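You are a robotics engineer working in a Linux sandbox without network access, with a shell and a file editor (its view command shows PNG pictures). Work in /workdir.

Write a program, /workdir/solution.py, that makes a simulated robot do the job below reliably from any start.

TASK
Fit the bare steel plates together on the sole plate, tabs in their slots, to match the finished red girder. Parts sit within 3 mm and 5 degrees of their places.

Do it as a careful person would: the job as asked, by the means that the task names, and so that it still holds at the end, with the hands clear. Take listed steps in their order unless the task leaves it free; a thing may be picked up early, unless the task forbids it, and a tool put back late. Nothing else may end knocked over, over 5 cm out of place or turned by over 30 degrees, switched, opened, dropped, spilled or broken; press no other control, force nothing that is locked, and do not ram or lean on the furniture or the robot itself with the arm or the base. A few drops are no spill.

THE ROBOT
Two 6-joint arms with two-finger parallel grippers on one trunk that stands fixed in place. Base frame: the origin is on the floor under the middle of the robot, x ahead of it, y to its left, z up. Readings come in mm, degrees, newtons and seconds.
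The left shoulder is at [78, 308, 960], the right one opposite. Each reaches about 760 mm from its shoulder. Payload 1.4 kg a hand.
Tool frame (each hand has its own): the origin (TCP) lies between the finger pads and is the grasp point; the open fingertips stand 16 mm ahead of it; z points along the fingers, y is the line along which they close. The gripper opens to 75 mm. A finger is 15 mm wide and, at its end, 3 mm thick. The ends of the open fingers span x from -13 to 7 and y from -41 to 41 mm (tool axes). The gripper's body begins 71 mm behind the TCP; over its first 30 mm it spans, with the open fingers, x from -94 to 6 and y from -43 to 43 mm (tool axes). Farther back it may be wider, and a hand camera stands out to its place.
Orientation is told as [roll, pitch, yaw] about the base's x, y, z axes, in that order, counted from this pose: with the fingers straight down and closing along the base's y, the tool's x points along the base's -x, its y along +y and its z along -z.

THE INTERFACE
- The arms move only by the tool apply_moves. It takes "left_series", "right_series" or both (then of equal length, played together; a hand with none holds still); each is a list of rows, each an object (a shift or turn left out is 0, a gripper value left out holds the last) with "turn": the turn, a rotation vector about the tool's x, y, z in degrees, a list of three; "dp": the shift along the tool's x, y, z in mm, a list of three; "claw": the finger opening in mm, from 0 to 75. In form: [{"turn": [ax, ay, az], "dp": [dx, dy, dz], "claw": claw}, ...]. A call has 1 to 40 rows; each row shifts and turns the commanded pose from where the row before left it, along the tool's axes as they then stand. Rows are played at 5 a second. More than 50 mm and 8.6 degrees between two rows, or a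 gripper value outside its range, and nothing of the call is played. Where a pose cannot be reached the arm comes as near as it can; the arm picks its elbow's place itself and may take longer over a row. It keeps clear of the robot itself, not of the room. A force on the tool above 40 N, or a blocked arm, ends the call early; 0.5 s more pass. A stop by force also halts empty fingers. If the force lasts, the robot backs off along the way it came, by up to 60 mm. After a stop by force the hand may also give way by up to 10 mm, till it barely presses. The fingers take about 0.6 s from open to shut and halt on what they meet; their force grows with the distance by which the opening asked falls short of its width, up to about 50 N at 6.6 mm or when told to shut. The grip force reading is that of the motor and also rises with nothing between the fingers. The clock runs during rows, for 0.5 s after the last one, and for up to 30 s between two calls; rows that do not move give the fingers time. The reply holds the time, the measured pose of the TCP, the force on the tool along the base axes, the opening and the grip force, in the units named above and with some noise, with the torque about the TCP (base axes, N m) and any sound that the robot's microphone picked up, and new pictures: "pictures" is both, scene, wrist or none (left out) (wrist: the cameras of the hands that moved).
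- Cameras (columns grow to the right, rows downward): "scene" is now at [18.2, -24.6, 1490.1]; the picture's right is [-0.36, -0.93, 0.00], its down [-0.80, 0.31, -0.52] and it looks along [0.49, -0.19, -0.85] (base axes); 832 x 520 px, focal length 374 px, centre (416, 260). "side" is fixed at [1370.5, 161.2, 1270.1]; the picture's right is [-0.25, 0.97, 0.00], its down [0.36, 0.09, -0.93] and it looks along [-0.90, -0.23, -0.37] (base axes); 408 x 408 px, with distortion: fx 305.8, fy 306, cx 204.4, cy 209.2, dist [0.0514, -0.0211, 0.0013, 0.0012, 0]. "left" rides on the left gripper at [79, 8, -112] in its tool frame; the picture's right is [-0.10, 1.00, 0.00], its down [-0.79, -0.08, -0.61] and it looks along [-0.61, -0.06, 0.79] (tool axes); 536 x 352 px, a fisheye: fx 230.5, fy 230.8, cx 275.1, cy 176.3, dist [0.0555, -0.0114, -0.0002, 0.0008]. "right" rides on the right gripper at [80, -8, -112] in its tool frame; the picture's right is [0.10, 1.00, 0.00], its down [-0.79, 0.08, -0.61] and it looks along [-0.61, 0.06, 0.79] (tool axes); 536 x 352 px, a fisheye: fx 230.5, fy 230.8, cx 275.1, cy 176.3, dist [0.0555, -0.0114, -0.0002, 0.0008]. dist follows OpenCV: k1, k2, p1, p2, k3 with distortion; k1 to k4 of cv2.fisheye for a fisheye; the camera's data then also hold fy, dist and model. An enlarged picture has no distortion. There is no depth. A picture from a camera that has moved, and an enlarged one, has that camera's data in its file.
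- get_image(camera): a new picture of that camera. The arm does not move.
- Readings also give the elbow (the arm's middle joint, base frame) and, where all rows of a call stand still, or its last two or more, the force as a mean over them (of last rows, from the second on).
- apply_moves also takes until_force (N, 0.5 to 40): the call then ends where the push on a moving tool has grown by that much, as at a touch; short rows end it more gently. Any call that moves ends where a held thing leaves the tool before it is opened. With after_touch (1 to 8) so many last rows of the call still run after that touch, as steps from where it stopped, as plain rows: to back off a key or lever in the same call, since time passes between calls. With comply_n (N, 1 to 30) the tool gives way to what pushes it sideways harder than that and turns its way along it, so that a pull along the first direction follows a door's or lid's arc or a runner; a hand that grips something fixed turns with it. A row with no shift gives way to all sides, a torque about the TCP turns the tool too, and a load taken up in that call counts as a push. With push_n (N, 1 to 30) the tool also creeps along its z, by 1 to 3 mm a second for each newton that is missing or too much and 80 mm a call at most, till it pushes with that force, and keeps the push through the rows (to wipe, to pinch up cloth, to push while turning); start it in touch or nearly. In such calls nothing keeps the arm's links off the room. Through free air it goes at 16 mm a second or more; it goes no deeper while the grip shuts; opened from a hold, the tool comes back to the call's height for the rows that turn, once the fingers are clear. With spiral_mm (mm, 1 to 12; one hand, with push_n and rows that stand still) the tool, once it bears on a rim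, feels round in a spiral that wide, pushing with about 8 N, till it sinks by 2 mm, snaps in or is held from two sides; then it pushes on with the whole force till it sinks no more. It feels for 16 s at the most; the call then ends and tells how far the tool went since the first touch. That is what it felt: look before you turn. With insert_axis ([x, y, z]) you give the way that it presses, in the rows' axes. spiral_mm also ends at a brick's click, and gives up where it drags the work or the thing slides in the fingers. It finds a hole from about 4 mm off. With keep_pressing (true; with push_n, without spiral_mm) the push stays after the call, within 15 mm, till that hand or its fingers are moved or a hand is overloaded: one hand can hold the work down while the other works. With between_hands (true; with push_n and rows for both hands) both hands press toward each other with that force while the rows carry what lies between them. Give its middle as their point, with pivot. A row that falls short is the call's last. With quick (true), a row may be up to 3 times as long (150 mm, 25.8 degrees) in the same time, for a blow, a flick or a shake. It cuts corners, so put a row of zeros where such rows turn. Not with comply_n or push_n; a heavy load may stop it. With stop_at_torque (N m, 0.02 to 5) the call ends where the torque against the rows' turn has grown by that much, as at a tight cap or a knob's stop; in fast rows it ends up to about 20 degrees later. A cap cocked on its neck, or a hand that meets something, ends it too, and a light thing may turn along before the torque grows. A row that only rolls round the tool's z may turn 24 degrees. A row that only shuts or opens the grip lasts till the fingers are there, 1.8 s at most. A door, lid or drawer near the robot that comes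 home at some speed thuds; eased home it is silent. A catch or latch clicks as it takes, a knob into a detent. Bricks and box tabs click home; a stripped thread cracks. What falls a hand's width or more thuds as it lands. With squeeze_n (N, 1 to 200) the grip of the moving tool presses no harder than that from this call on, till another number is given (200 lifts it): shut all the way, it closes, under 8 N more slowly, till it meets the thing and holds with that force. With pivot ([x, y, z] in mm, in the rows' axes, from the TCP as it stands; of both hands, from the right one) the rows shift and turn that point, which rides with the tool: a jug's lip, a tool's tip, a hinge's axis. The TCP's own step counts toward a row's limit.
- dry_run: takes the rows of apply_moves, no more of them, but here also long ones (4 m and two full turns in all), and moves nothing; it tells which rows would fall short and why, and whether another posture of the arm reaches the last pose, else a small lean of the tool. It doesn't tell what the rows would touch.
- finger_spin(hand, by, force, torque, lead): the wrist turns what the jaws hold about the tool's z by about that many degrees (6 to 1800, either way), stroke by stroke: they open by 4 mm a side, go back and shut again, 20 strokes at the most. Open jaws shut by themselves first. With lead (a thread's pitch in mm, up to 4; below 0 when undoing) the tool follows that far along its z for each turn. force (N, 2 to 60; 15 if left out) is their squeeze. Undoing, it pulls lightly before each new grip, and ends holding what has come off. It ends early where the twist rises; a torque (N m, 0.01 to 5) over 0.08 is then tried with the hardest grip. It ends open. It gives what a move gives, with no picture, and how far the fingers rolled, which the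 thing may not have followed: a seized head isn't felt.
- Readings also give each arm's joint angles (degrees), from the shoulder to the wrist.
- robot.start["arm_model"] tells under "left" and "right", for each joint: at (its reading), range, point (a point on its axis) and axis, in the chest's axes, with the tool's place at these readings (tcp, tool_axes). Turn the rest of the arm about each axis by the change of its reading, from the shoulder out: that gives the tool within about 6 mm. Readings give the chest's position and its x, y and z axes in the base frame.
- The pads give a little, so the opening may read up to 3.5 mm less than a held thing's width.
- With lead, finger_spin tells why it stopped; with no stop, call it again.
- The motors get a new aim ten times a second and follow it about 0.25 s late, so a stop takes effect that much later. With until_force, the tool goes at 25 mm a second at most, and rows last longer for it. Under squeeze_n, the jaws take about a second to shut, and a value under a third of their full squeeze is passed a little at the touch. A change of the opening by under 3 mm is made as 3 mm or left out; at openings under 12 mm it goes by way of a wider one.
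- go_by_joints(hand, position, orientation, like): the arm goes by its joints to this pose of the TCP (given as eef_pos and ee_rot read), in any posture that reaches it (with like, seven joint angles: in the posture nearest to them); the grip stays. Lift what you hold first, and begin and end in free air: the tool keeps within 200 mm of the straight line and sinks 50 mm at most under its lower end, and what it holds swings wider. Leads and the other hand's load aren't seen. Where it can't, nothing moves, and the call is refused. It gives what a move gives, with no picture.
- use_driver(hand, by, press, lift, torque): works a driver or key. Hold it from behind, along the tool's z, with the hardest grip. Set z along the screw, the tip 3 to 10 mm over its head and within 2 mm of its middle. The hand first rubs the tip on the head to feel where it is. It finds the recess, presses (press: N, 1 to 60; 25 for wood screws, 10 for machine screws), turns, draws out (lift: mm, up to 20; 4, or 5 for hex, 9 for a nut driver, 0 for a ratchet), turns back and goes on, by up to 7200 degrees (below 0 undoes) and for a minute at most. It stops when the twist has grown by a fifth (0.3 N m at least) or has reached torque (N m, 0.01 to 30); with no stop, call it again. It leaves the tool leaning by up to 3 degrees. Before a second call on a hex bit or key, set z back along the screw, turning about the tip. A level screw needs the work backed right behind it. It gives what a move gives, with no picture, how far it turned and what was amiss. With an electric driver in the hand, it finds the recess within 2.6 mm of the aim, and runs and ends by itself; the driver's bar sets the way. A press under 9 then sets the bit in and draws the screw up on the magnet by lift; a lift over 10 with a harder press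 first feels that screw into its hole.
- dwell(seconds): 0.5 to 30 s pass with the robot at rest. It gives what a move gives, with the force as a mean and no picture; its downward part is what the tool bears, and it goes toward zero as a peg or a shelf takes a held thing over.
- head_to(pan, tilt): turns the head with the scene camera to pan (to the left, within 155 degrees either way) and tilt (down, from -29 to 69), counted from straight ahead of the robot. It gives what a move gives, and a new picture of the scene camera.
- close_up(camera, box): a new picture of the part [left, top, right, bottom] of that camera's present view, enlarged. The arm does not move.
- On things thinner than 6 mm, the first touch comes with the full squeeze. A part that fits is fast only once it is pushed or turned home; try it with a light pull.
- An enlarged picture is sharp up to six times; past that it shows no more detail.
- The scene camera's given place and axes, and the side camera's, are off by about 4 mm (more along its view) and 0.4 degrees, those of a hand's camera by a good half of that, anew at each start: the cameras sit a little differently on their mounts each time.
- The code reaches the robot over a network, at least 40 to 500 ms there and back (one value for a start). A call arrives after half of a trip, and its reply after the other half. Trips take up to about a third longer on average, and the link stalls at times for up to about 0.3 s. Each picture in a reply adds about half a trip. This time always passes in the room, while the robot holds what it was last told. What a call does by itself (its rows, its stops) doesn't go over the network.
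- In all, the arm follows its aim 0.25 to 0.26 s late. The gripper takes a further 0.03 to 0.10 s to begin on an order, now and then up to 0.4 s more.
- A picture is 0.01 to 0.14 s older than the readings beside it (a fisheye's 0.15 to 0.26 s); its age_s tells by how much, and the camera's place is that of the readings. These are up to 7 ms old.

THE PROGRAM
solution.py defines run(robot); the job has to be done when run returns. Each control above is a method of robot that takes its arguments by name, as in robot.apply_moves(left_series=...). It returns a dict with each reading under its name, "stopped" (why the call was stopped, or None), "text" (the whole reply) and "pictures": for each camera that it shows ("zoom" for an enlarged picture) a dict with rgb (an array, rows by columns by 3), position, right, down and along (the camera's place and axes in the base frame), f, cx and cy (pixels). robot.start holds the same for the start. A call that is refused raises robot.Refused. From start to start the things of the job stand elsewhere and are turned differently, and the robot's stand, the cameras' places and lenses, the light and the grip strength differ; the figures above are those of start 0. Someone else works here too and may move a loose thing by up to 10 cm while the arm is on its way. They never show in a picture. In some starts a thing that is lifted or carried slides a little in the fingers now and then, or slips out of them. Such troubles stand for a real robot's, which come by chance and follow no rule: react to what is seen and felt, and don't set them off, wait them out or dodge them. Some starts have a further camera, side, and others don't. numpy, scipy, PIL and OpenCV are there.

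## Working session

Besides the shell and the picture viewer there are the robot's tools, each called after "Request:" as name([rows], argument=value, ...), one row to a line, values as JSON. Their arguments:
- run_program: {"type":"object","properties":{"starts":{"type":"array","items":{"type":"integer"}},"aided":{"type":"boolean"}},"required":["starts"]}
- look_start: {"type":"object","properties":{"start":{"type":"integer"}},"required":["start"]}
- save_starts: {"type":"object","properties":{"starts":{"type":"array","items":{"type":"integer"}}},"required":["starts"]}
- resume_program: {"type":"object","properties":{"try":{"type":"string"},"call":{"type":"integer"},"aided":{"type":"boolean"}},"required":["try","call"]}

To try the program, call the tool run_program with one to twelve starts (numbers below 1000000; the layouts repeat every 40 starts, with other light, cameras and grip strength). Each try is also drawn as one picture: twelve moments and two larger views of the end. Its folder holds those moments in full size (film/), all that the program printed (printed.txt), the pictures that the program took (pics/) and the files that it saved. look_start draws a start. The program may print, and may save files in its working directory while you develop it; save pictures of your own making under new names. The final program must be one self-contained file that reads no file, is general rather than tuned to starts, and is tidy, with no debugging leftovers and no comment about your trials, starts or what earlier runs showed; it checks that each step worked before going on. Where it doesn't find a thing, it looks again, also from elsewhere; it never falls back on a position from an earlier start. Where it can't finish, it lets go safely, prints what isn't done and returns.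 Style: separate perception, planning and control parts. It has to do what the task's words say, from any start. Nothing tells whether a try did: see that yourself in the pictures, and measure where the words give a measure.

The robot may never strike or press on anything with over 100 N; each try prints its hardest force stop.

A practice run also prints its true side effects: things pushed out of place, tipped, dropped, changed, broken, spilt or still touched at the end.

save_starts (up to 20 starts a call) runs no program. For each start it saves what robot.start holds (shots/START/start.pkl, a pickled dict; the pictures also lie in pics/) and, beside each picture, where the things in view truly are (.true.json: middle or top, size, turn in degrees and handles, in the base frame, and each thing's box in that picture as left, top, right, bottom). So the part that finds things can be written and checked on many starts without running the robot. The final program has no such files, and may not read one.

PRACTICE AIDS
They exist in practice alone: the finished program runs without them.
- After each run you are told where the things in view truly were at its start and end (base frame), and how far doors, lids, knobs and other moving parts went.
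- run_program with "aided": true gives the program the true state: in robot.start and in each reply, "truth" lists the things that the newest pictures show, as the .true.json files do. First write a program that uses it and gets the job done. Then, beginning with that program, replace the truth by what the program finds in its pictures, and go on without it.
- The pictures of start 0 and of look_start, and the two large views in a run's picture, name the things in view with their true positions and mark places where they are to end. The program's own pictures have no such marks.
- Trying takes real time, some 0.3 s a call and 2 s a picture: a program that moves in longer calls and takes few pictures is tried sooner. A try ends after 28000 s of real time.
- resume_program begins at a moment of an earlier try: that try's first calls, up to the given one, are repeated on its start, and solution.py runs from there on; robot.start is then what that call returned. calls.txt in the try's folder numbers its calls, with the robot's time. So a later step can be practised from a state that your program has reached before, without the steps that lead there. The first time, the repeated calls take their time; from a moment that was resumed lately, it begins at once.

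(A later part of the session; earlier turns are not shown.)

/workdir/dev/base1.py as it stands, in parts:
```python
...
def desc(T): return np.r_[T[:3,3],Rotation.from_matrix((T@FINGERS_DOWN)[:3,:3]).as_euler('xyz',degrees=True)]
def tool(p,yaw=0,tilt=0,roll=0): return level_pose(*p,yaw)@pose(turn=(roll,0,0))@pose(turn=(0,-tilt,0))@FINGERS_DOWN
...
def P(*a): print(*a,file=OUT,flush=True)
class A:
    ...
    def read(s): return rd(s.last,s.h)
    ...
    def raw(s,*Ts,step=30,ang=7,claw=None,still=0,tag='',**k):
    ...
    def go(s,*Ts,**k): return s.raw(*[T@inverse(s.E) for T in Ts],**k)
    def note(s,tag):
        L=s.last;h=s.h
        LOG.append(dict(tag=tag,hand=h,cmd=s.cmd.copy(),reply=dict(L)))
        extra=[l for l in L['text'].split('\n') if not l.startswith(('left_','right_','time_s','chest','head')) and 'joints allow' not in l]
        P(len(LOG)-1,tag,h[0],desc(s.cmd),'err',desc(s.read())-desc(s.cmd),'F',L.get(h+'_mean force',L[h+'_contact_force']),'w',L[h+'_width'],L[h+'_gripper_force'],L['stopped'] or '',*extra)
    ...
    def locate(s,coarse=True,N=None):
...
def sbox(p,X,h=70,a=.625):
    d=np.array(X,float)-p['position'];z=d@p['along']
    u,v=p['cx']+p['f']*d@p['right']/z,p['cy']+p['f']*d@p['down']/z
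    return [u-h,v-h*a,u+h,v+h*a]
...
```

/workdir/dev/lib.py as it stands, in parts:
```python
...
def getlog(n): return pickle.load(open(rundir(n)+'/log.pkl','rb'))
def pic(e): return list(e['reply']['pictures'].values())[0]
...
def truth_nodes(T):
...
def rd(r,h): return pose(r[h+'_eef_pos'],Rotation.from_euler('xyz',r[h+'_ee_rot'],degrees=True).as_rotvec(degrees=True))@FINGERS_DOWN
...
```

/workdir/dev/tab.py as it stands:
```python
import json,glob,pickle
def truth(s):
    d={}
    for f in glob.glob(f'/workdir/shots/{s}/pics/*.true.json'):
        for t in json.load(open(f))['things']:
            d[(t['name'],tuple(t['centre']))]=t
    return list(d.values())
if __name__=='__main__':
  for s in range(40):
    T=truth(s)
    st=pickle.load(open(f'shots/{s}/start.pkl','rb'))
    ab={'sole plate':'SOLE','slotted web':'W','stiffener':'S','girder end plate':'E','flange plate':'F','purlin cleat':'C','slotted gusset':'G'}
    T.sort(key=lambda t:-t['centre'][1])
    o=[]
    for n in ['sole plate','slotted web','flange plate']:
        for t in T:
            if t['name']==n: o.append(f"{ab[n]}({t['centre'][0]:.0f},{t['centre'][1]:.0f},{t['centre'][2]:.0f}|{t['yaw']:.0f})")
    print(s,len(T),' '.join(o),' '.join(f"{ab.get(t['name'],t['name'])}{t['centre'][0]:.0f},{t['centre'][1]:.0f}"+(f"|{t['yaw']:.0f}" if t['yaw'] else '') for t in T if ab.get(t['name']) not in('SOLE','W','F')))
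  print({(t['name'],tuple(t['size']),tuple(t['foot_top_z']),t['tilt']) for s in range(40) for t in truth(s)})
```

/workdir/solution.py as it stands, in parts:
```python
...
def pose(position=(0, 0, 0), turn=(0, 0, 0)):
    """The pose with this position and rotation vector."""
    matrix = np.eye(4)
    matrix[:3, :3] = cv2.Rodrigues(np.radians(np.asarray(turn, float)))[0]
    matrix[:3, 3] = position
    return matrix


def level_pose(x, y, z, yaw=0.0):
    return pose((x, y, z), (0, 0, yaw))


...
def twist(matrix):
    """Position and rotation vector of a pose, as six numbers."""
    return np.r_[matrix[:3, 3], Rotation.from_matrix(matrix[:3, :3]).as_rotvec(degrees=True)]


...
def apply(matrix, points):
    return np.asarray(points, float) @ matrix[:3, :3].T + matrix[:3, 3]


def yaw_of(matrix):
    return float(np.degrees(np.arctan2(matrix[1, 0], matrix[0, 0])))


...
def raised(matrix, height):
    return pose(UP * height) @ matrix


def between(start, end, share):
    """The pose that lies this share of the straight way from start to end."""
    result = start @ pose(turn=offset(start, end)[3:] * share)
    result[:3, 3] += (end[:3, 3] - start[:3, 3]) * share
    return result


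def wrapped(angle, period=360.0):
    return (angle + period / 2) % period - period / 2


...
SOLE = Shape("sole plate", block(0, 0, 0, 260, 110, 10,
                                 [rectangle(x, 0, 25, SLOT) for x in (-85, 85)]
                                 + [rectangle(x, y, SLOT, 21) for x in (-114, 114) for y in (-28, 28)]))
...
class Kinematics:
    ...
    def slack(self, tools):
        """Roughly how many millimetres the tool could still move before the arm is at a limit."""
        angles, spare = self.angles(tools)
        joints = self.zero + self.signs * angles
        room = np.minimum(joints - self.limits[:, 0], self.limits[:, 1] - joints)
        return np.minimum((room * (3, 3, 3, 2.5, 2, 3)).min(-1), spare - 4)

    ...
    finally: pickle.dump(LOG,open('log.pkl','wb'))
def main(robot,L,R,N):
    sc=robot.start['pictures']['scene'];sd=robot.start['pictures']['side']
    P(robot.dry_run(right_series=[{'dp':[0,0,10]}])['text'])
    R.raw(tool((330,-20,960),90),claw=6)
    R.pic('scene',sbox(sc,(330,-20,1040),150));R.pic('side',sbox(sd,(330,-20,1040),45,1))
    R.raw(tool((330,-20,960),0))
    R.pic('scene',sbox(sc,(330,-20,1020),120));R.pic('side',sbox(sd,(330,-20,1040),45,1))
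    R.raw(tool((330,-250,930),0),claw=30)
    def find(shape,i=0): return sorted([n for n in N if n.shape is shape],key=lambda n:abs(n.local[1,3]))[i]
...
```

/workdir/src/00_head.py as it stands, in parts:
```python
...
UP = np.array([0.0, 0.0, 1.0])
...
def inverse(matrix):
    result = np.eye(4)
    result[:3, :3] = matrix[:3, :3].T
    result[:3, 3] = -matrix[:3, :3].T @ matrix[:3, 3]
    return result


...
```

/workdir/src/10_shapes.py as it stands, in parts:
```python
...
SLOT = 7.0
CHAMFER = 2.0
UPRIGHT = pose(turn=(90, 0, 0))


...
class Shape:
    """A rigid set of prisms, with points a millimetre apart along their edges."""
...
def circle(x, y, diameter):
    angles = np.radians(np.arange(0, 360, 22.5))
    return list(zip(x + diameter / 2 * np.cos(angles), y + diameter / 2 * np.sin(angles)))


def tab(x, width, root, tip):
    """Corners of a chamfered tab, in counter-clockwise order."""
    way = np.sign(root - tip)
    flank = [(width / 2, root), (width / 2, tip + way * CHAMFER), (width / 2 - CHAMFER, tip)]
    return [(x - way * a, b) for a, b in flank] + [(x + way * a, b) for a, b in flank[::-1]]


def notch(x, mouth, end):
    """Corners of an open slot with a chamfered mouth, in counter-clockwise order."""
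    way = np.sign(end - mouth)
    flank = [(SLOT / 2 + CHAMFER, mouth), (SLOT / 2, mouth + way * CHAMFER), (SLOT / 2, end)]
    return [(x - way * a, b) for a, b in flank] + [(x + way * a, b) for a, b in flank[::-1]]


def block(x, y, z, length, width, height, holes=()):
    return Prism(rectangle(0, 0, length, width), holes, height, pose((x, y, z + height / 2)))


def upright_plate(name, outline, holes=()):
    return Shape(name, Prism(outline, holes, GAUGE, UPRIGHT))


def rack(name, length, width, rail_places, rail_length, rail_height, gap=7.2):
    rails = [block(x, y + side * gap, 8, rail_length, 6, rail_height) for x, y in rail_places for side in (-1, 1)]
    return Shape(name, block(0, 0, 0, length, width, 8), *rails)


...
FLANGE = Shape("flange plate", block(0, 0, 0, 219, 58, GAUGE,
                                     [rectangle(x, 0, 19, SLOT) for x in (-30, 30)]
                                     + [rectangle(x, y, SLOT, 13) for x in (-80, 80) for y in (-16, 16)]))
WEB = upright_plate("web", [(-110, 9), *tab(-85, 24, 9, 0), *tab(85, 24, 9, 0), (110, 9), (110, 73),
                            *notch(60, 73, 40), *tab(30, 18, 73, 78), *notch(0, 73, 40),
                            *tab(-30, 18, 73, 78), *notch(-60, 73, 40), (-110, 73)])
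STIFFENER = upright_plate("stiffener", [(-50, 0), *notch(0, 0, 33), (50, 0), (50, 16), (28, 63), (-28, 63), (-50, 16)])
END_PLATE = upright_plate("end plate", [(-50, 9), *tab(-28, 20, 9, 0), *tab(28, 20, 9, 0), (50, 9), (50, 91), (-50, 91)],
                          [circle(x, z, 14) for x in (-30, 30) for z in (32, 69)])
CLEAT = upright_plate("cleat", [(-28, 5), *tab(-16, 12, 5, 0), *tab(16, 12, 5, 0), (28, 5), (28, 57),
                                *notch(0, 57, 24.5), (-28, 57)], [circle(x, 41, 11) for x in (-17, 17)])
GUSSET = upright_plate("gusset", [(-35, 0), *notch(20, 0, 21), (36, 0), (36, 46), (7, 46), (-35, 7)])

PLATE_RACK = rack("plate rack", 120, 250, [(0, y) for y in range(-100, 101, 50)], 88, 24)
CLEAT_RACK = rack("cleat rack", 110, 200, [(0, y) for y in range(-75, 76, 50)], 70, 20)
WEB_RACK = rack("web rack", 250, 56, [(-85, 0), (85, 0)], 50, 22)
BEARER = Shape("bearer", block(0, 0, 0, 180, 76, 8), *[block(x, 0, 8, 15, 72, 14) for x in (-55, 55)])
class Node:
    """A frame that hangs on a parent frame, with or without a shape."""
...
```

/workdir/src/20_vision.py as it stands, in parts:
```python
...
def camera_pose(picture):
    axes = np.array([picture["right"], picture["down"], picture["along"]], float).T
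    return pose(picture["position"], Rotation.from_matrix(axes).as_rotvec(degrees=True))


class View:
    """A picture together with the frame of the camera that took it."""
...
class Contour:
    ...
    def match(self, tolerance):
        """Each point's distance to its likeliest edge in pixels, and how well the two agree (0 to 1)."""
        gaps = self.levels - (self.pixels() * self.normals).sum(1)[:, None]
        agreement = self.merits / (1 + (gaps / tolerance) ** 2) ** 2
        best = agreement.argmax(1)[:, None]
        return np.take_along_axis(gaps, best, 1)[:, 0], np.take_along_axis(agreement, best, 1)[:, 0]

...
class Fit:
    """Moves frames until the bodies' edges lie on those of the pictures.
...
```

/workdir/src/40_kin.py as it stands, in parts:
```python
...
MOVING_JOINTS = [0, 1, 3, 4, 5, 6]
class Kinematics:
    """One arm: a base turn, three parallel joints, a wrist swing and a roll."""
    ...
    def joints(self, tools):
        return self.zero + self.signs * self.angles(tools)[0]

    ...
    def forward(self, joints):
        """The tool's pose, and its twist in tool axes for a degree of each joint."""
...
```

View /workdir/v/a.png

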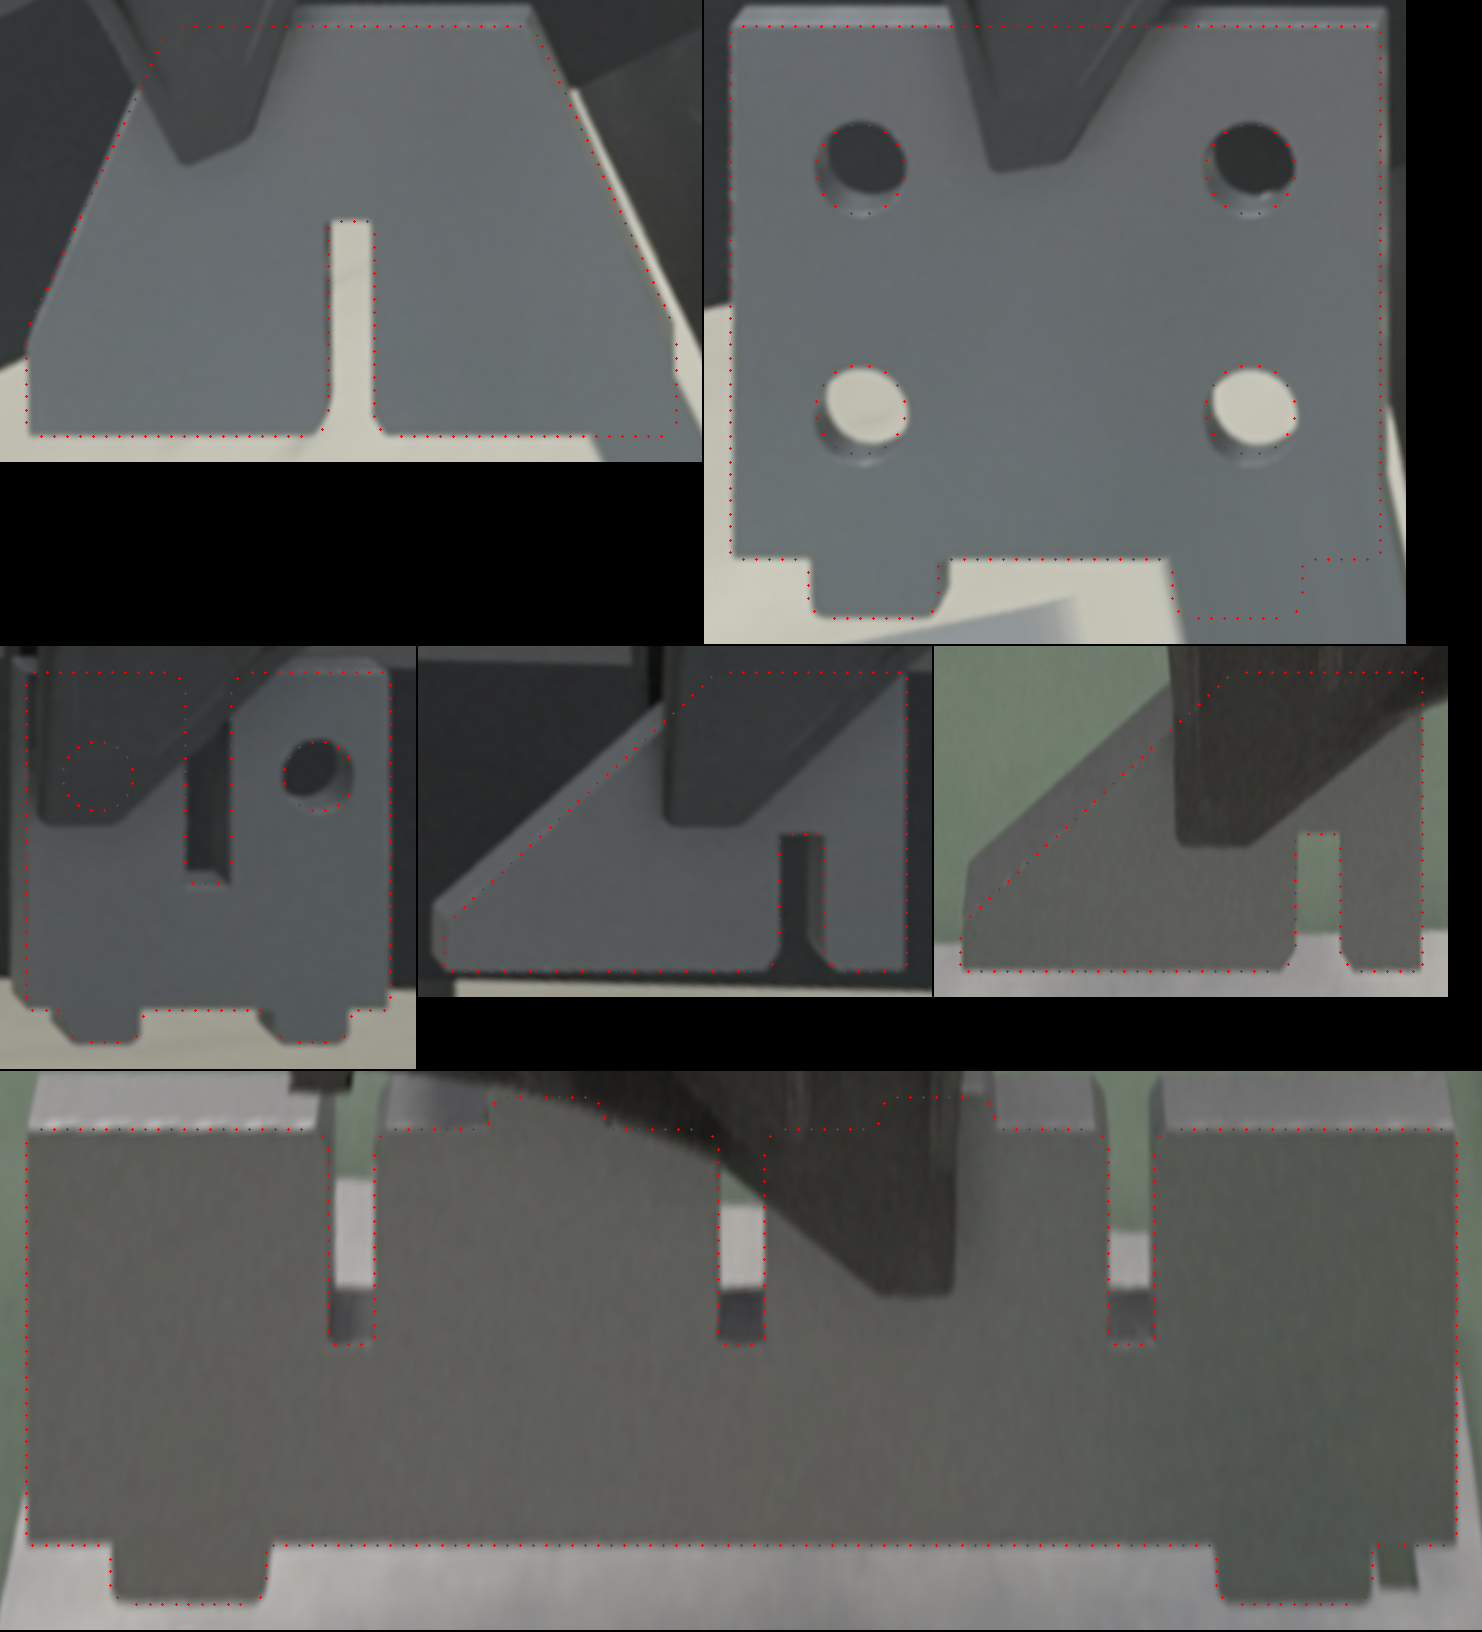

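View /workdir/v/b.png

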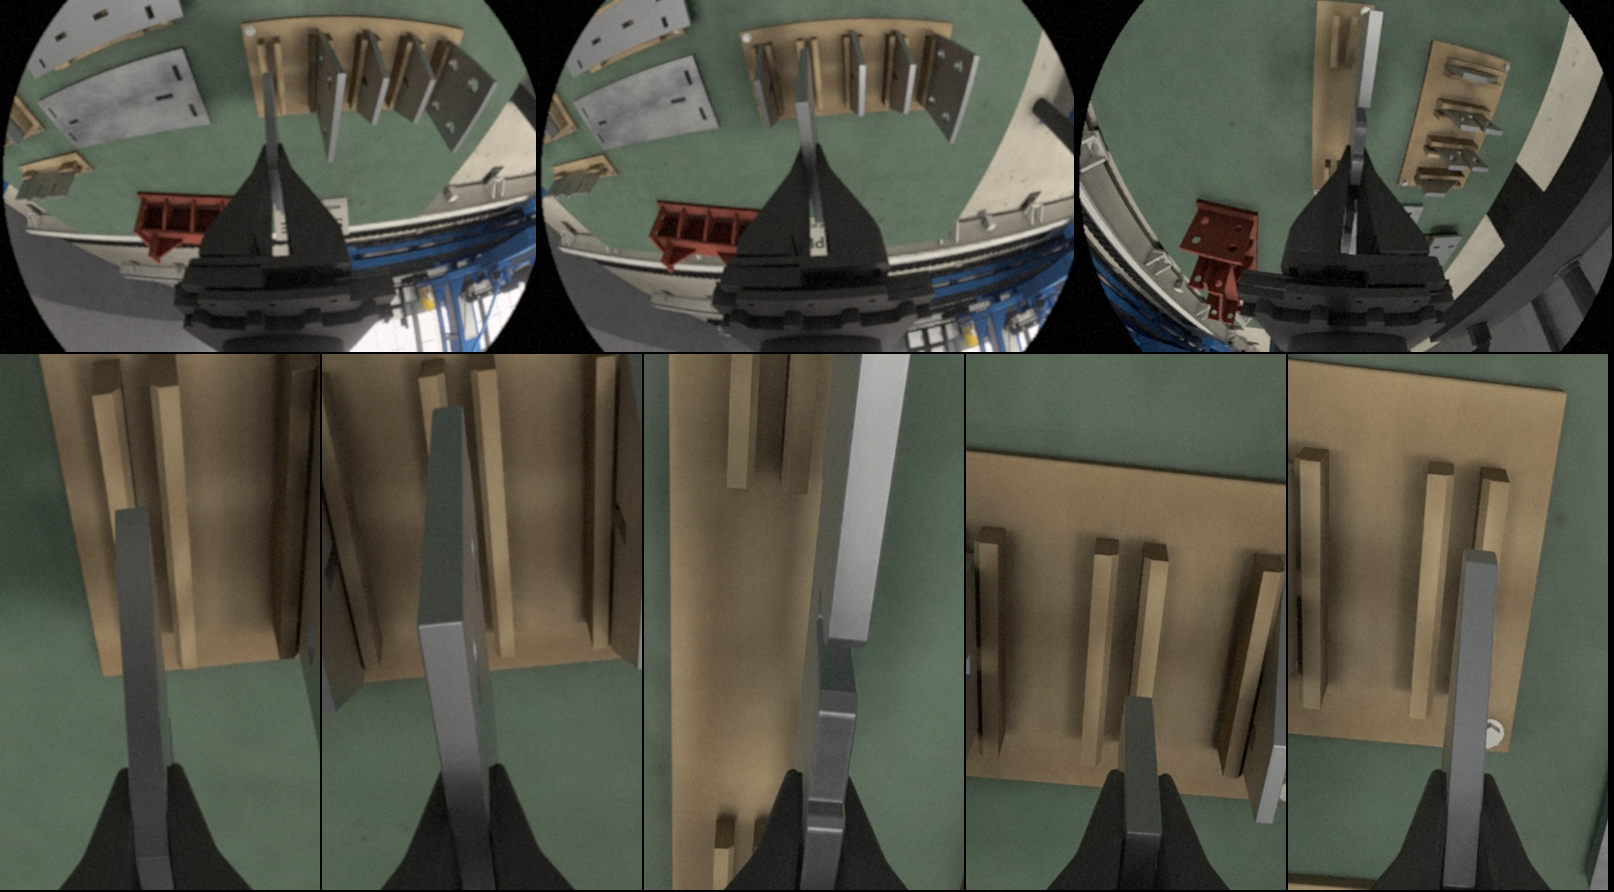

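```bash
cd /workdir/dev; python3 - <<'E'
import re
f='/workdir/src/10_shapes.py'; s=open(f).read()
a=s.index('WEB = upright_plate'); b=s.index('PLATE_RACK =')
s=s[:a]+'''WEB = upright_plate("web", [(-110, 9), *tab(-85, 24, 9, 0), *tab(85, 24, 9, 0), (110, 9), (110, 73),
                            *notch(60, 73, 40.3), *tab(30, 18, 73, 78.4), *notch(0, 73, 40.3),
                            *tab(-30, 18, 73, 78.4), *notch(-60, 73, 40.3), (-110, 73)])
STIFFENER = upright_plate("stiffener", [(-50, 0), *notch(0, 0, 33), (50, 0), (50, 14),
                                        (28, 63.4), (-28, 63.4), (-50, 14)])
END_PLATE = upright_plate("end plate", [(-50, 9), *tab(-28, 20, 9, 0), *tab(28, 20, 9, 0), (50, 9), (50, 91),
                                        (-50, 91)], [circle(x, z, 14) for x in (-30, 30) for z in (30.7, 69)])
CLEAT = upright_plate("cleat", [(-28, 5.4), *tab(-16, 12, 5.4, 0), *tab(16, 12, 5.4, 0), (28, 5.4), (28, 57.4),
                                *notch(0, 57.4, 24.5), (-28, 57.4)], [circle(x, 41.4, 11) for x in (-17, 17)])
GUSSET = upright_plate("gusset", [(-35, 0), *notch(20, 0, 21), (36, 0), (36, 46), (7, 46), (-35, 7.5)])

'''+s[b:]
s=s.replace("flank = [(width / 2, root), (width / 2, tip + way * CHAMFER), (width / 2 - CHAMFER, tip)]","flank = [(width / 2, root), (width / 2, tip + way * TAB_CHAMFER), (width / 2 - TAB_CHAMFER, tip)]").replace("CHAMFER = 2.0\n","CHAMFER = 2.0\nTAB_CHAMFER = 1.5\n")
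open(f,'w').write(s)
E
cat > k2.py <<'E'
from lib import *
L=getlog(6); st=L[0]['reply']
for h in ('left','right'):
    K=Kinematics(st,h); D=[];T=[]
    for e in L[1:]:
        r=e['reply']
        if e['hand']==h and 'cam' not in e and not r['stopped']:
            q=np.array(r[h+'_joint angles'])[MOVING_JOINTS]; tool,J=K.forward(q); R=tool[:3,:3]
            F=np.array(r.get(h+'_mean force',r[h+'_contact_force']));M=np.array(r[h+'_moment'])
            T.append(np.degrees(J[:3].T@(F@R))/1000+J[3:].T@(M@R)); D.append(q-K.joints(e['cmd']))
    D=np.array(D);T=np.array(T)
    for j in range(6):
        k=np.polyfit(np.radians(D[:,j]),T[:,j],1); print(h,j,'kp',k,'res',np.std(T[:,j]-np.polyval(k,np.radians(D[:,j]))).round(3),'d pct',np.percentile(D[:,j],[0,10,30,50,70,90,100]))
E
python3 k2.py
cat > f5.py <<'E'
from lib import *
from tab import truth
from scipy.optimize import minimize
L=getlog(6); N=truth_nodes(truth(1)); st=L[0]['reply']
def views(idx,B):
    V=[]
    for i in idx:
        e=L[i];h=e['hand'];p=pic(e);mount=inverse(rd(st,h))@camera_pose(st['pictures'][h])
        E=[x for x in L[i+1:] if 'E' in x and x['hand']==h][0]['E']
        cam=Node(None,camera_pose(p)@inverse(mount)@E@mount);v=View(p,cam)
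        Fit([v],B,N,{cam:[8,8,8,3,3,3]},(4,3,2));V.append(v)
    return V
mk={-2:(lambda a:rack('r',a[0],a[1],[(0,y) for y in range(-100,101,50)],a[2],a[3],a[4]),[120,250,88,24,7.2],[9,11,13,15,17,34,36],(STIFFENER,END_PLATE)),
 -3:(lambda a:rack('r',a[0],a[1],[(0,y) for y in range(-75,76,50)],a[2],a[3],a[4]),[110,200,70,20,7.2],[60,62,64,68,69,93,94,110,112],(CLEAT,GUSSET)),
 -4:(lambda a:rack('r',a[0],a[1],[(-85,0),(85,0)],a[2],a[3],a[4]),[250,56,50,22,7.2],[60,62,85,110,112,114],(WEB,)),
 -1:(lambda a:Shape('b',block(0,0,0,a[0],a[1],8),*[block(x,0,8,a[2],a[3],14) for x in (-a[4],a[4])]),[180,76,15,72,55],[135,137,140,9,11,85],(FLANGE,))}
for k,(f,a,idx,sh) in mk.items():
    n=N[k];a=np.array(a,float)
    for it in range(3):
        B=[m for m in N if m.shape in sh]+([n] if it else N[:-4])
        V=views(idx,B)
        def score(a):
            n.shape=f(a);F=Fit(V,[n],N,{},(2,));return sum((c.match(1.2)[1]*c.trust).sum() for c in F.contours)/sum(c.trust.sum() for c in F.contours)
        for j in range(5):
            ds=np.array([-3,-2,-1,0,1,2,3])*(0.3 if j==4 else 1 if it<2 else .5);s=[score(a+np.eye(5)[j]*d) for d in ds];a[j]+=ds[np.argmax(s)]
        print(k,a,round(score(a),3))
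E
time python3 f5.py
```

```text
left 0 kp [-20.38   0.06] res 0.156 d pct [-0.35 -0.19 -0.01  0.09  0.17  0.4   0.49]
left 1 kp [62.68  0.19] res 0.353 d pct [-0.56 -0.29 -0.01  0.11  0.36  0.72  1.36]
left 2 kp [-12.93   0.46] res 0.695 d pct [-0.19 -0.09  0.01  0.21  0.41  0.83  1.39]
left 3 kp [2.46 0.07] res 0.52 d pct [-3.19 -0.71 -0.08  0.01  0.37  0.89  1.37]
left 4 kp [ 9.29 -0.03] res 0.094 d pct [-0.7  -0.38 -0.14  0.05  0.24  0.39  0.72]
left 5 kp [0.17 0.01] res 0.074 d pct [-0.41 -0.26 -0.15 -0.04  0.05  0.4   0.62]
right 0 kp [64.87  0.15] res 0.293 d pct [-0.36 -0.26 -0.14 -0.04  0.08  0.79  1.16]
right 1 kp [75.69  0.54] res 0.498 d pct [-1.57 -1.19 -0.7  -0.37 -0.14  0.52  1.65]
right 2 kp [23.66 -0.09] res 0.907 d pct [-0.09  0.1   0.54  0.78  1.34  2.41  3.9 ]
right 3 kp [13.32  0.11] res 0.501 d pct [-2.61 -1.2  -0.56 -0.14  0.03  4.68  9.52]
right 4 kp [ 9.94 -0.01] res 0.087 d pct [-4.42 -3.11 -0.24 -0.09 -0.01  0.08  0.29]
right 5 kp [ 3.12 -0.01] res 0.086 d pct [-0.54 -0.29 -0.17 -0.02  0.08  0.28  0.45]
-2 [123.  250.   89.   25.    7.8] 0.428
-2 [123.  250.   89.   22.    8.1] 0.464
-2 [123.  250.   88.5  20.5   8.1] 0.553
-3 [110.  200.   70.   18.    7.8] 0.495
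-3 [110.  200.   70.   19.    7.8] 0.567
-3 [110.  200.   70.   19.5   7.8] 0.574
-4 [251.   55.   50.   19.    7.2] 0.449
-4 [251.   55.   50.   19.    7.8] 0.512
-4 [250.5  55.5  48.5  19.5   8.1] 0.541
-1 [179.  76.  15.  72.  55.] 0.719
-1 [179.  76.  15.  72.  55.] 0.779
-1 [179.5  76.   15.   72.   55. ] 0.78
real	0m36.914s
user	0m36.829s
sys	0m0.224s
```

```bash
cd /workdir/dev; python3 - <<'E'
f='/workdir/src/10_shapes.py'; s=open(f).read()
s=s.replace("def rack(name, length, width, rail_places, rail_length, rail_height, gap=7.2):\n    rails = [block(x, y + side * gap, 8, rail_length, 6, rail_height)","def rack(name, length, width, rail_places, rail_length):\n    rails = [block(x, y + side * 8, 8, rail_length, 8, 20)")
s=s.replace("120, 250, [(0, y) for y in range(-100, 101, 50)], 88, 24)","124, 250, [(0, y) for y in range(-100, 101, 50)], 90)").replace("50)], 70, 20)","50)], 70)").replace("(85, 0)], 50, 22)","(85, 0)], 50)")
open(f,'w').write(s)
E
cat > k3.py <<'E'
from lib import *
L=getlog(6); st=L[0]['reply']
for i,W in ((12,0),(16,2.2),(19,2.2),(23,2.2),(37,0),(41,3.7),(44,3.7),(48,3.7),(111,0),(113,0),(117,6.5),(120,6.5),(124,6.5),(126,6.5),(139,0),(143,0),(148,0)):
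    e=L[i];h=e['hand'];r=e['reply'];K=Kinematics(st,h)
    q=np.array(r[h+'_joint angles'])[MOVING_JOINTS]; tool,J=K.forward(q); R=tool[:3,:3]
    F=np.array(r.get(h+'_mean force',r[h+'_contact_force']));M=np.array(r[h+'_moment'])
    print(i,'d',q-K.joints(e['cmd']),'tauW',np.degrees(J[:3].T@(-W*UP@R))/1000,'tauF',np.degrees(J[:3].T@(F@R))/1000+J[3:].T@(M@R))
E
python3 k3.py | tr -s ' '
```

```text
12 d [ 0.2 -0.56 0.42 -0.11 0.24 -0.17] tauW [0. 0. 0. 0. 0. 0.] tauF [-0.19 0.11 0.93 0.65 0.1 -0.02]
16 d [ 0.1 1.36 0.13 0.76 -0.06 -0.17] tauW [-0. 0.66 0.64 0.12 -0. -0. ] tauF [-0.08 0.97 0.77 0.04 0.03 -0.01]
19 d [-0.15 0.12 1.27 -3.09 -0.6 0.05] tauW [ 0. 0.94 0.49 -0.06 -0.06 0. ] tauF [ 0.1 0.57 -0.93 -1.66 0.03 -0.17]
23 d [-0.3 0.37 -0.09 1.37 -0.26 -0.37] tauW [-0. 0.65 0.59 0.12 -0. -0. ] tauF [ 0.47 0.31 0.05 -0.06 -0.24 0.03]
37 d [ 0.49 -0.09 -0.09 0.36 0.22 0.44] tauW [0. 0. 0. 0. 0. 0.] tauF [-0.19 -0.14 0.41 0.44 0.08 0.01]
41 d [ 0.29 0.73 1.39 -0.23 0.42 0.34] tauW [-0. 1.15 0.96 0.05 -0. 0. ] tauF [-0.01 1.34 0.96 -0.12 0.01 -0. ]
44 d [ 0.25 1.32 0.17 -3.19 -0.7 0.15] tauW [ 0. 1.59 0.83 -0.09 -0.1 0. ] tauF [ 0.32 2.46 2.64 1.51 -0.35 0.29]
48 d [ 0.09 0.34 0.88 0.37 0.42 -0.06] tauW [ 0. 1.15 0.9 0.05 -0. 0. ] tauF [-0.03 0.88 0.42 -0.16 0.05 -0.01]
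111 d [-0.15 -0.76 1.2 -0.12 -0.24 -0. ] tauW [0. 0. 0. 0. 0. 0.] tauF [ 0.21 -0.25 0.05 0.22 -0.06 0.03]
113 d [-0.36 -0.78 1.48 -0.78 -0.17 -0.18] tauW [0. 0. 0. 0. 0. 0.] tauF [-0.01 0.09 0.68 0.59 -0. 0.13]
117 d [-0.36 1.65 3.18 -1.71 -0.17 -0.28] tauW [ 0. 2.65 1.46 -0.17 -0.3 -0.02] tauF [-0.11 3.2 1.93 -0.03 -0.16 0.01]
120 d [ 0.44 0.9 3.9 -2.61 -0.11 0.45] tauW [ 0. 2.69 1.36 -0.27 -0.19 -0.01] tauF [-0.23 3.26 2.63 0.96 -0.02 0.1 ]
124 d [-0.36 0.73 3.03 -1.34 -0.47 -0.08] tauW [-0. 2.62 1.41 -0.16 -0.3 -0.02] tauF [ 0.09 2.4 1.41 0.01 -0.1 0.03]
126 d [-0.15 1.33 2.6 -1.17 -0.51 -0.15] tauW [ 0. 2.63 1.42 -0.13 -0.3 -0.01] tauF [ 0.38 2.15 -0.3 -1.52 -0.22 -0.26]
139 d [-0.23 -0.14 0.19 -0.45 -0.32 -0.45] tauW [0. 0. 0. 0. 0. 0.] tauF [-0.21 -0.37 -0.26 -0.05 0.11 -0.02]
143 d [ 1.16 -0.88 1.42 5.26 -3.95 0.42] tauW [0. 0. 0. 0. 0. 0.] tauF [ 1.7 -0.33 1.66 1.53 -0.77 0.02]
148 d [ 0.83 -0.98 1.6 9.52 -3.41 -0.46] tauW [0. 0. 0. 0. 0. 0.] tauF [ 1.26 -0.63 2.02 2.3 -0.58 -0.11]
```

```bash
cd /workdir/dev; cat >> base1.py <<'E'
def sync(a,T=None):
    T=a.read() if T is None else T
    d=desc(T);q=a.K.joints(T)
    a.last=a.r.go_by_joints(hand=a.h,position=d[:3].tolist(),orientation=d[3:].tolist(),like=np.insert(q,2,0).tolist());a.cmd=T;a.note('sync')
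KP=np.array([80,80,80,10,10,10.])
def ff(a,T,F,at=(0,0,0)):
    q=a.K.joints(T@inverse(a.E));t,J=a.K.forward(q);f=np.array(F,float)@t[:3,:3]
    tau=np.degrees(J[:3].T@f)/1000+J[3:].T@np.cross(at,f)/1000
    return a.K.forward(q+np.degrees(tau/KP))[0]
E
cat > e3.py <<'E'
def main(robot,L,R,N):
    sc=robot.start['pictures']['scene']
    web=[n for n in N if n.shape is WEB][0];sole=[n for n in N if n.shape is SOLE][0]
    wx,wy=web.local[:2,3]
    for a,p in ((L,(400,wy+520,880)),(R,(400,wy+80,860))):
        T=tool(p,0,20);sync(a,T);a.raw(still=1,claw=30);a.locate();q=a.K.joints(T)
        for s in ([1,1,1,1,1,1],[1,-1,1,-1,1,-1],[1,1,-1,-1,-1,1]):
            for g in (1,-1):
                a.raw(a.K.forward(q+3*g*np.array(s))[0],T,step=8,ang=2,tag='hy');a.locate(False)
                P('   HY',g*np.array(s),np.round(a.K.joints(a.read())-q,2).tolist(),np.round(a.K.joints(a.true)-q,2).tolist())
    L.raw(tool((250,450,950)))
    # leaning pick of the web
    a=R;g=apply(web.local,(22,0,66))-(4,0,0)
    for lean in range(0,30):
        G=pose(g,(0,-lean,0))@tool((0,0,0),90,0)
        if min(a.K.slack(x@inverse(a.E)) for x in (G,raised(G,30)))>6: break
    P('lean',lean)
    a.go(pose((-30,0,60))@G,claw=36);a.locate();a.go(raised(G,30));a.locate();a.go(G,step=10);a.locate(False)
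    a.raw(still=5,claw=0,tag='close',squeeze_n=15);a.locate(False);a.pic('scene',sbox(sc,g,70))
    G=a.true.copy();N.remove(web);web.local=inverse(a.true)@web.local;a.held=web
    for h in (0,6,12,18,24,30,40,60):
        a.raw(ff(a,G@pose((0,0,-h)),(0,0,6.4),(-22,0,25)),step=4,tag='lift%d'%h);P('   at',desc(a.read()@a.E))
    a.raw(still=3,claw=0,squeeze_n=200);a.locate();a.pic('scene',sbox(sc,g,70))
    for T in (tool((400,wy,880),90,0),tool((400,wy+80,900),0,30)):
        a.raw(T);q=a.K.joints(T)
        for g in (1,-1):
            a.raw(a.K.forward(q+3*g*np.array([1,1,-1,-1,-1,1]))[0],T,step=8,ang=2,tag='hyload');a.locate(g>0)
            P('   HY',np.round(a.K.joints(a.read())-q,2).tolist(),np.round(a.K.joints(a.true)-q,2).tolist(),'pred',np.round(q-a.K.joints(ff(a,T@a.E,(0,0,6.4),(-22,0,25))),2).tolist())
E
cat > e4.py <<'E'
def main(robot,L,R,N):
    sc=robot.start['pictures']['scene']
    sole=[n for n in N if n.shape is SOLE][0];a=R
    g=min([apply(sole.local,(x,y,1.5)) for x in (-123.75,123.75) for y in (-28,28)],key=lambda p:np.linalg.norm(p-a.K.base))
    yaw=wrapped(yaw_of(sole.local)+90,180)
    G=tool(g,yaw,35)@pose((-1,0,-19.5))
    sync(a);a.go(pose((-20,0,90))@G,claw=20);a.locate();a.go(raised(G,25));a.locate();a.go(raised(G,15),step=5);a.locate(False)
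    for i in range(2):
        a.raw(raised(G,15)@inverse(a.true)@a.cmd);a.locate(False)
    a.raw(raised(a.cmd,-17),step=4);a.locate(False);a.raw(still=3,claw=0);a.locate(False)
    G=a.true.copy();rel=inverse(sole.local)@G;S0=sole.local.copy();S1=level_pose(540,-140,740,yaw_of(S0)+0)
    S2=level_pose(590,-130,740,yaw_of(S0)-40)
    dq=np.zeros(6)
    for A_,B_ in ((S0,S2),):
      for f in list(np.linspace(0.15,1,7))+[1,1,1]:
        q=a.K.joints(between(A_,B_,f)@rel@inverse(a.E))
        a.raw(a.K.forward(q+dq)[0],step=8,ang=3,still=2,tag='drag');dq+=0.8*(q-a.K.joints(a.read()));P('   sole?',twist(a.read()@a.E@inverse(rel)),dq)
    a.pic();a.raw(a.read(),step=8,ang=3);a.raw(still=3,claw=20);a.raw(raised(a.cmd,60),step=8);a.pic();a.pic('scene')
E
cat > e34.py <<'E'
def main(robot,L,R,N):
    web=[n for n in N if n.shape is WEB][0]
    (m3 if web.local[1,3]>-300 else m4)(robot,L,R,N)
E
(cat ../src/[0-4]*.py base1.py; sed 's/def main/def m3/' e3.py; sed 's/def main/def m4/' e4.py; cat e34.py) > ../solution.py
```

```text
(no output)
```

Request:
run_program(starts=[5,2], aided=true)

```text
start 5: the program ran to its end; ended at 92 s after 61 calls; force stops 0; side effects: none; picture: runs/007_start5/film.png
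truly, at the start (base frame, mm): sole plate middle [624.0, 58.0, 745.0], turned -73.0 degrees; slotted web middle [650.0, -240.0, 787.0], turned -90.0 degrees; stiffener middle [550.0, 400.0, 780.0], turned 0.0 degrees; stiffener middle [550.0, 350.0, 780.0], turned 0.0 degrees; stiffener middle [550.0, 250.0, 780.0], turned 0.0 degrees; girder end plate middle [550.0, 450.0, 793.0], turned 0.0 degrees; girder end plate middle [550.0, 300.0, 793.0], turned 0.0 degrees; flange plate middle [435.0, 70.0, 765.0], turned -90.0 degrees; purlin cleat middle [500.0, -215.0, 777.0], turned 0.0 degrees; purlin cleat middle [500.0, -265.0, 777.0], turned 0.0 degrees; slotted gusset middle [500.0, -165.0, 771.0], turned 0.0 degrees; slotted gusset middle [500.0, -315.0, 771.0], turned 0.0 degrees
truly, at the end (base frame, mm): sole plate middle [624.0, 58.0, 745.0], turned -73.0 degrees; slotted web middle [651.0, -240.0, 787.0], turned -90.0 degrees; stiffener middle [550.0, 400.0, 780.0], turned 0.0 degrees; stiffener middle [550.0, 350.0, 780.0], turned 0.0 degrees; stiffener middle [550.0, 250.0, 780.0], turned 0.0 degrees; girder end plate middle [550.0, 450.0, 793.0], turned 0.0 degrees; girder end plate middle [550.0, 300.0, 793.0], turned 0.0 degrees; flange plate middle [435.0, 70.0, 765.0], turned -90.0 degrees; purlin cleat middle [500.0, -215.0, 777.0], turned 0.0 degrees; purlin cleat middle [500.0, -265.0, 777.0], turned 0.0 degrees; slotted gusset middle [500.0, -165.0, 771.0], turned 0.0 degrees; slotted gusset middle [500.0, -315.0, 771.0], turned 0.0 degrees

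start 2: the program ran to its end; ended at 37 s after 31 calls; force stops 0; side effects: none; picture: runs/007_start2/film.png
truly, at the start (base frame, mm): sole plate middle [664.0, -91.0, 745.0], turned 95.0 degrees; slotted web middle [650.0, -390.0, 787.0], turned -90.0 degrees; stiffener middle [550.0, 250.0, 780.0], turned 0.0 degrees; stiffener middle [550.0, 200.0, 780.0], turned 0.0 degrees; stiffener middle [550.0, 100.0, 780.0], turned 0.0 degrees; girder end plate middle [550.0, 300.0, 793.0], turned 0.0 degrees; girder end plate middle [550.0, 150.0, 793.0], turned 0.0 degrees; flange plate middle [435.0, -80.0, 765.0], turned -90.0 degrees; purlin cleat middle [500.0, -365.0, 777.0], turned 0.0 degrees; purlin cleat middle [500.0, -415.0, 777.0], turned 0.0 degrees; slotted gusset middle [500.0, -315.0, 771.0], turned 0.0 degrees; slotted gusset middle [500.0, -465.0, 771.0], turned 0.0 degrees
truly, at the end (base frame, mm): sole plate middle [664.0, -91.0, 745.0], turned 95.0 degrees; slotted web middle [650.0, -390.0, 787.0], turned -90.0 degrees; stiffener middle [550.0, 250.0, 780.0], turned 0.0 degrees; stiffener middle [550.0, 200.0, 780.0], turned 0.0 degrees; stiffener middle [550.0, 100.0, 780.0], turned 0.0 degrees; girder end plate middle [550.0, 300.0, 793.0], turned 0.0 degrees; girder end plate middle [550.0, 150.0, 793.0], turned 0.0 degrees; flange plate middle [435.0, -80.0, 765.0], turned -90.0 degrees; purlin cleat middle [500.0, -365.0, 777.0], turned 0.0 degrees; purlin cleat middle [500.0, -415.0, 777.0], turned 0.0 degrees; slotted gusset middle [500.0, -315.0, 771.0], turned 0.0 degrees; slotted gusset middle [500.0, -465.0, 771.0], turned 0.0 degrees; finished girder middle [850.0, -100.0, 806.0], turned -102.0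 degrees
```

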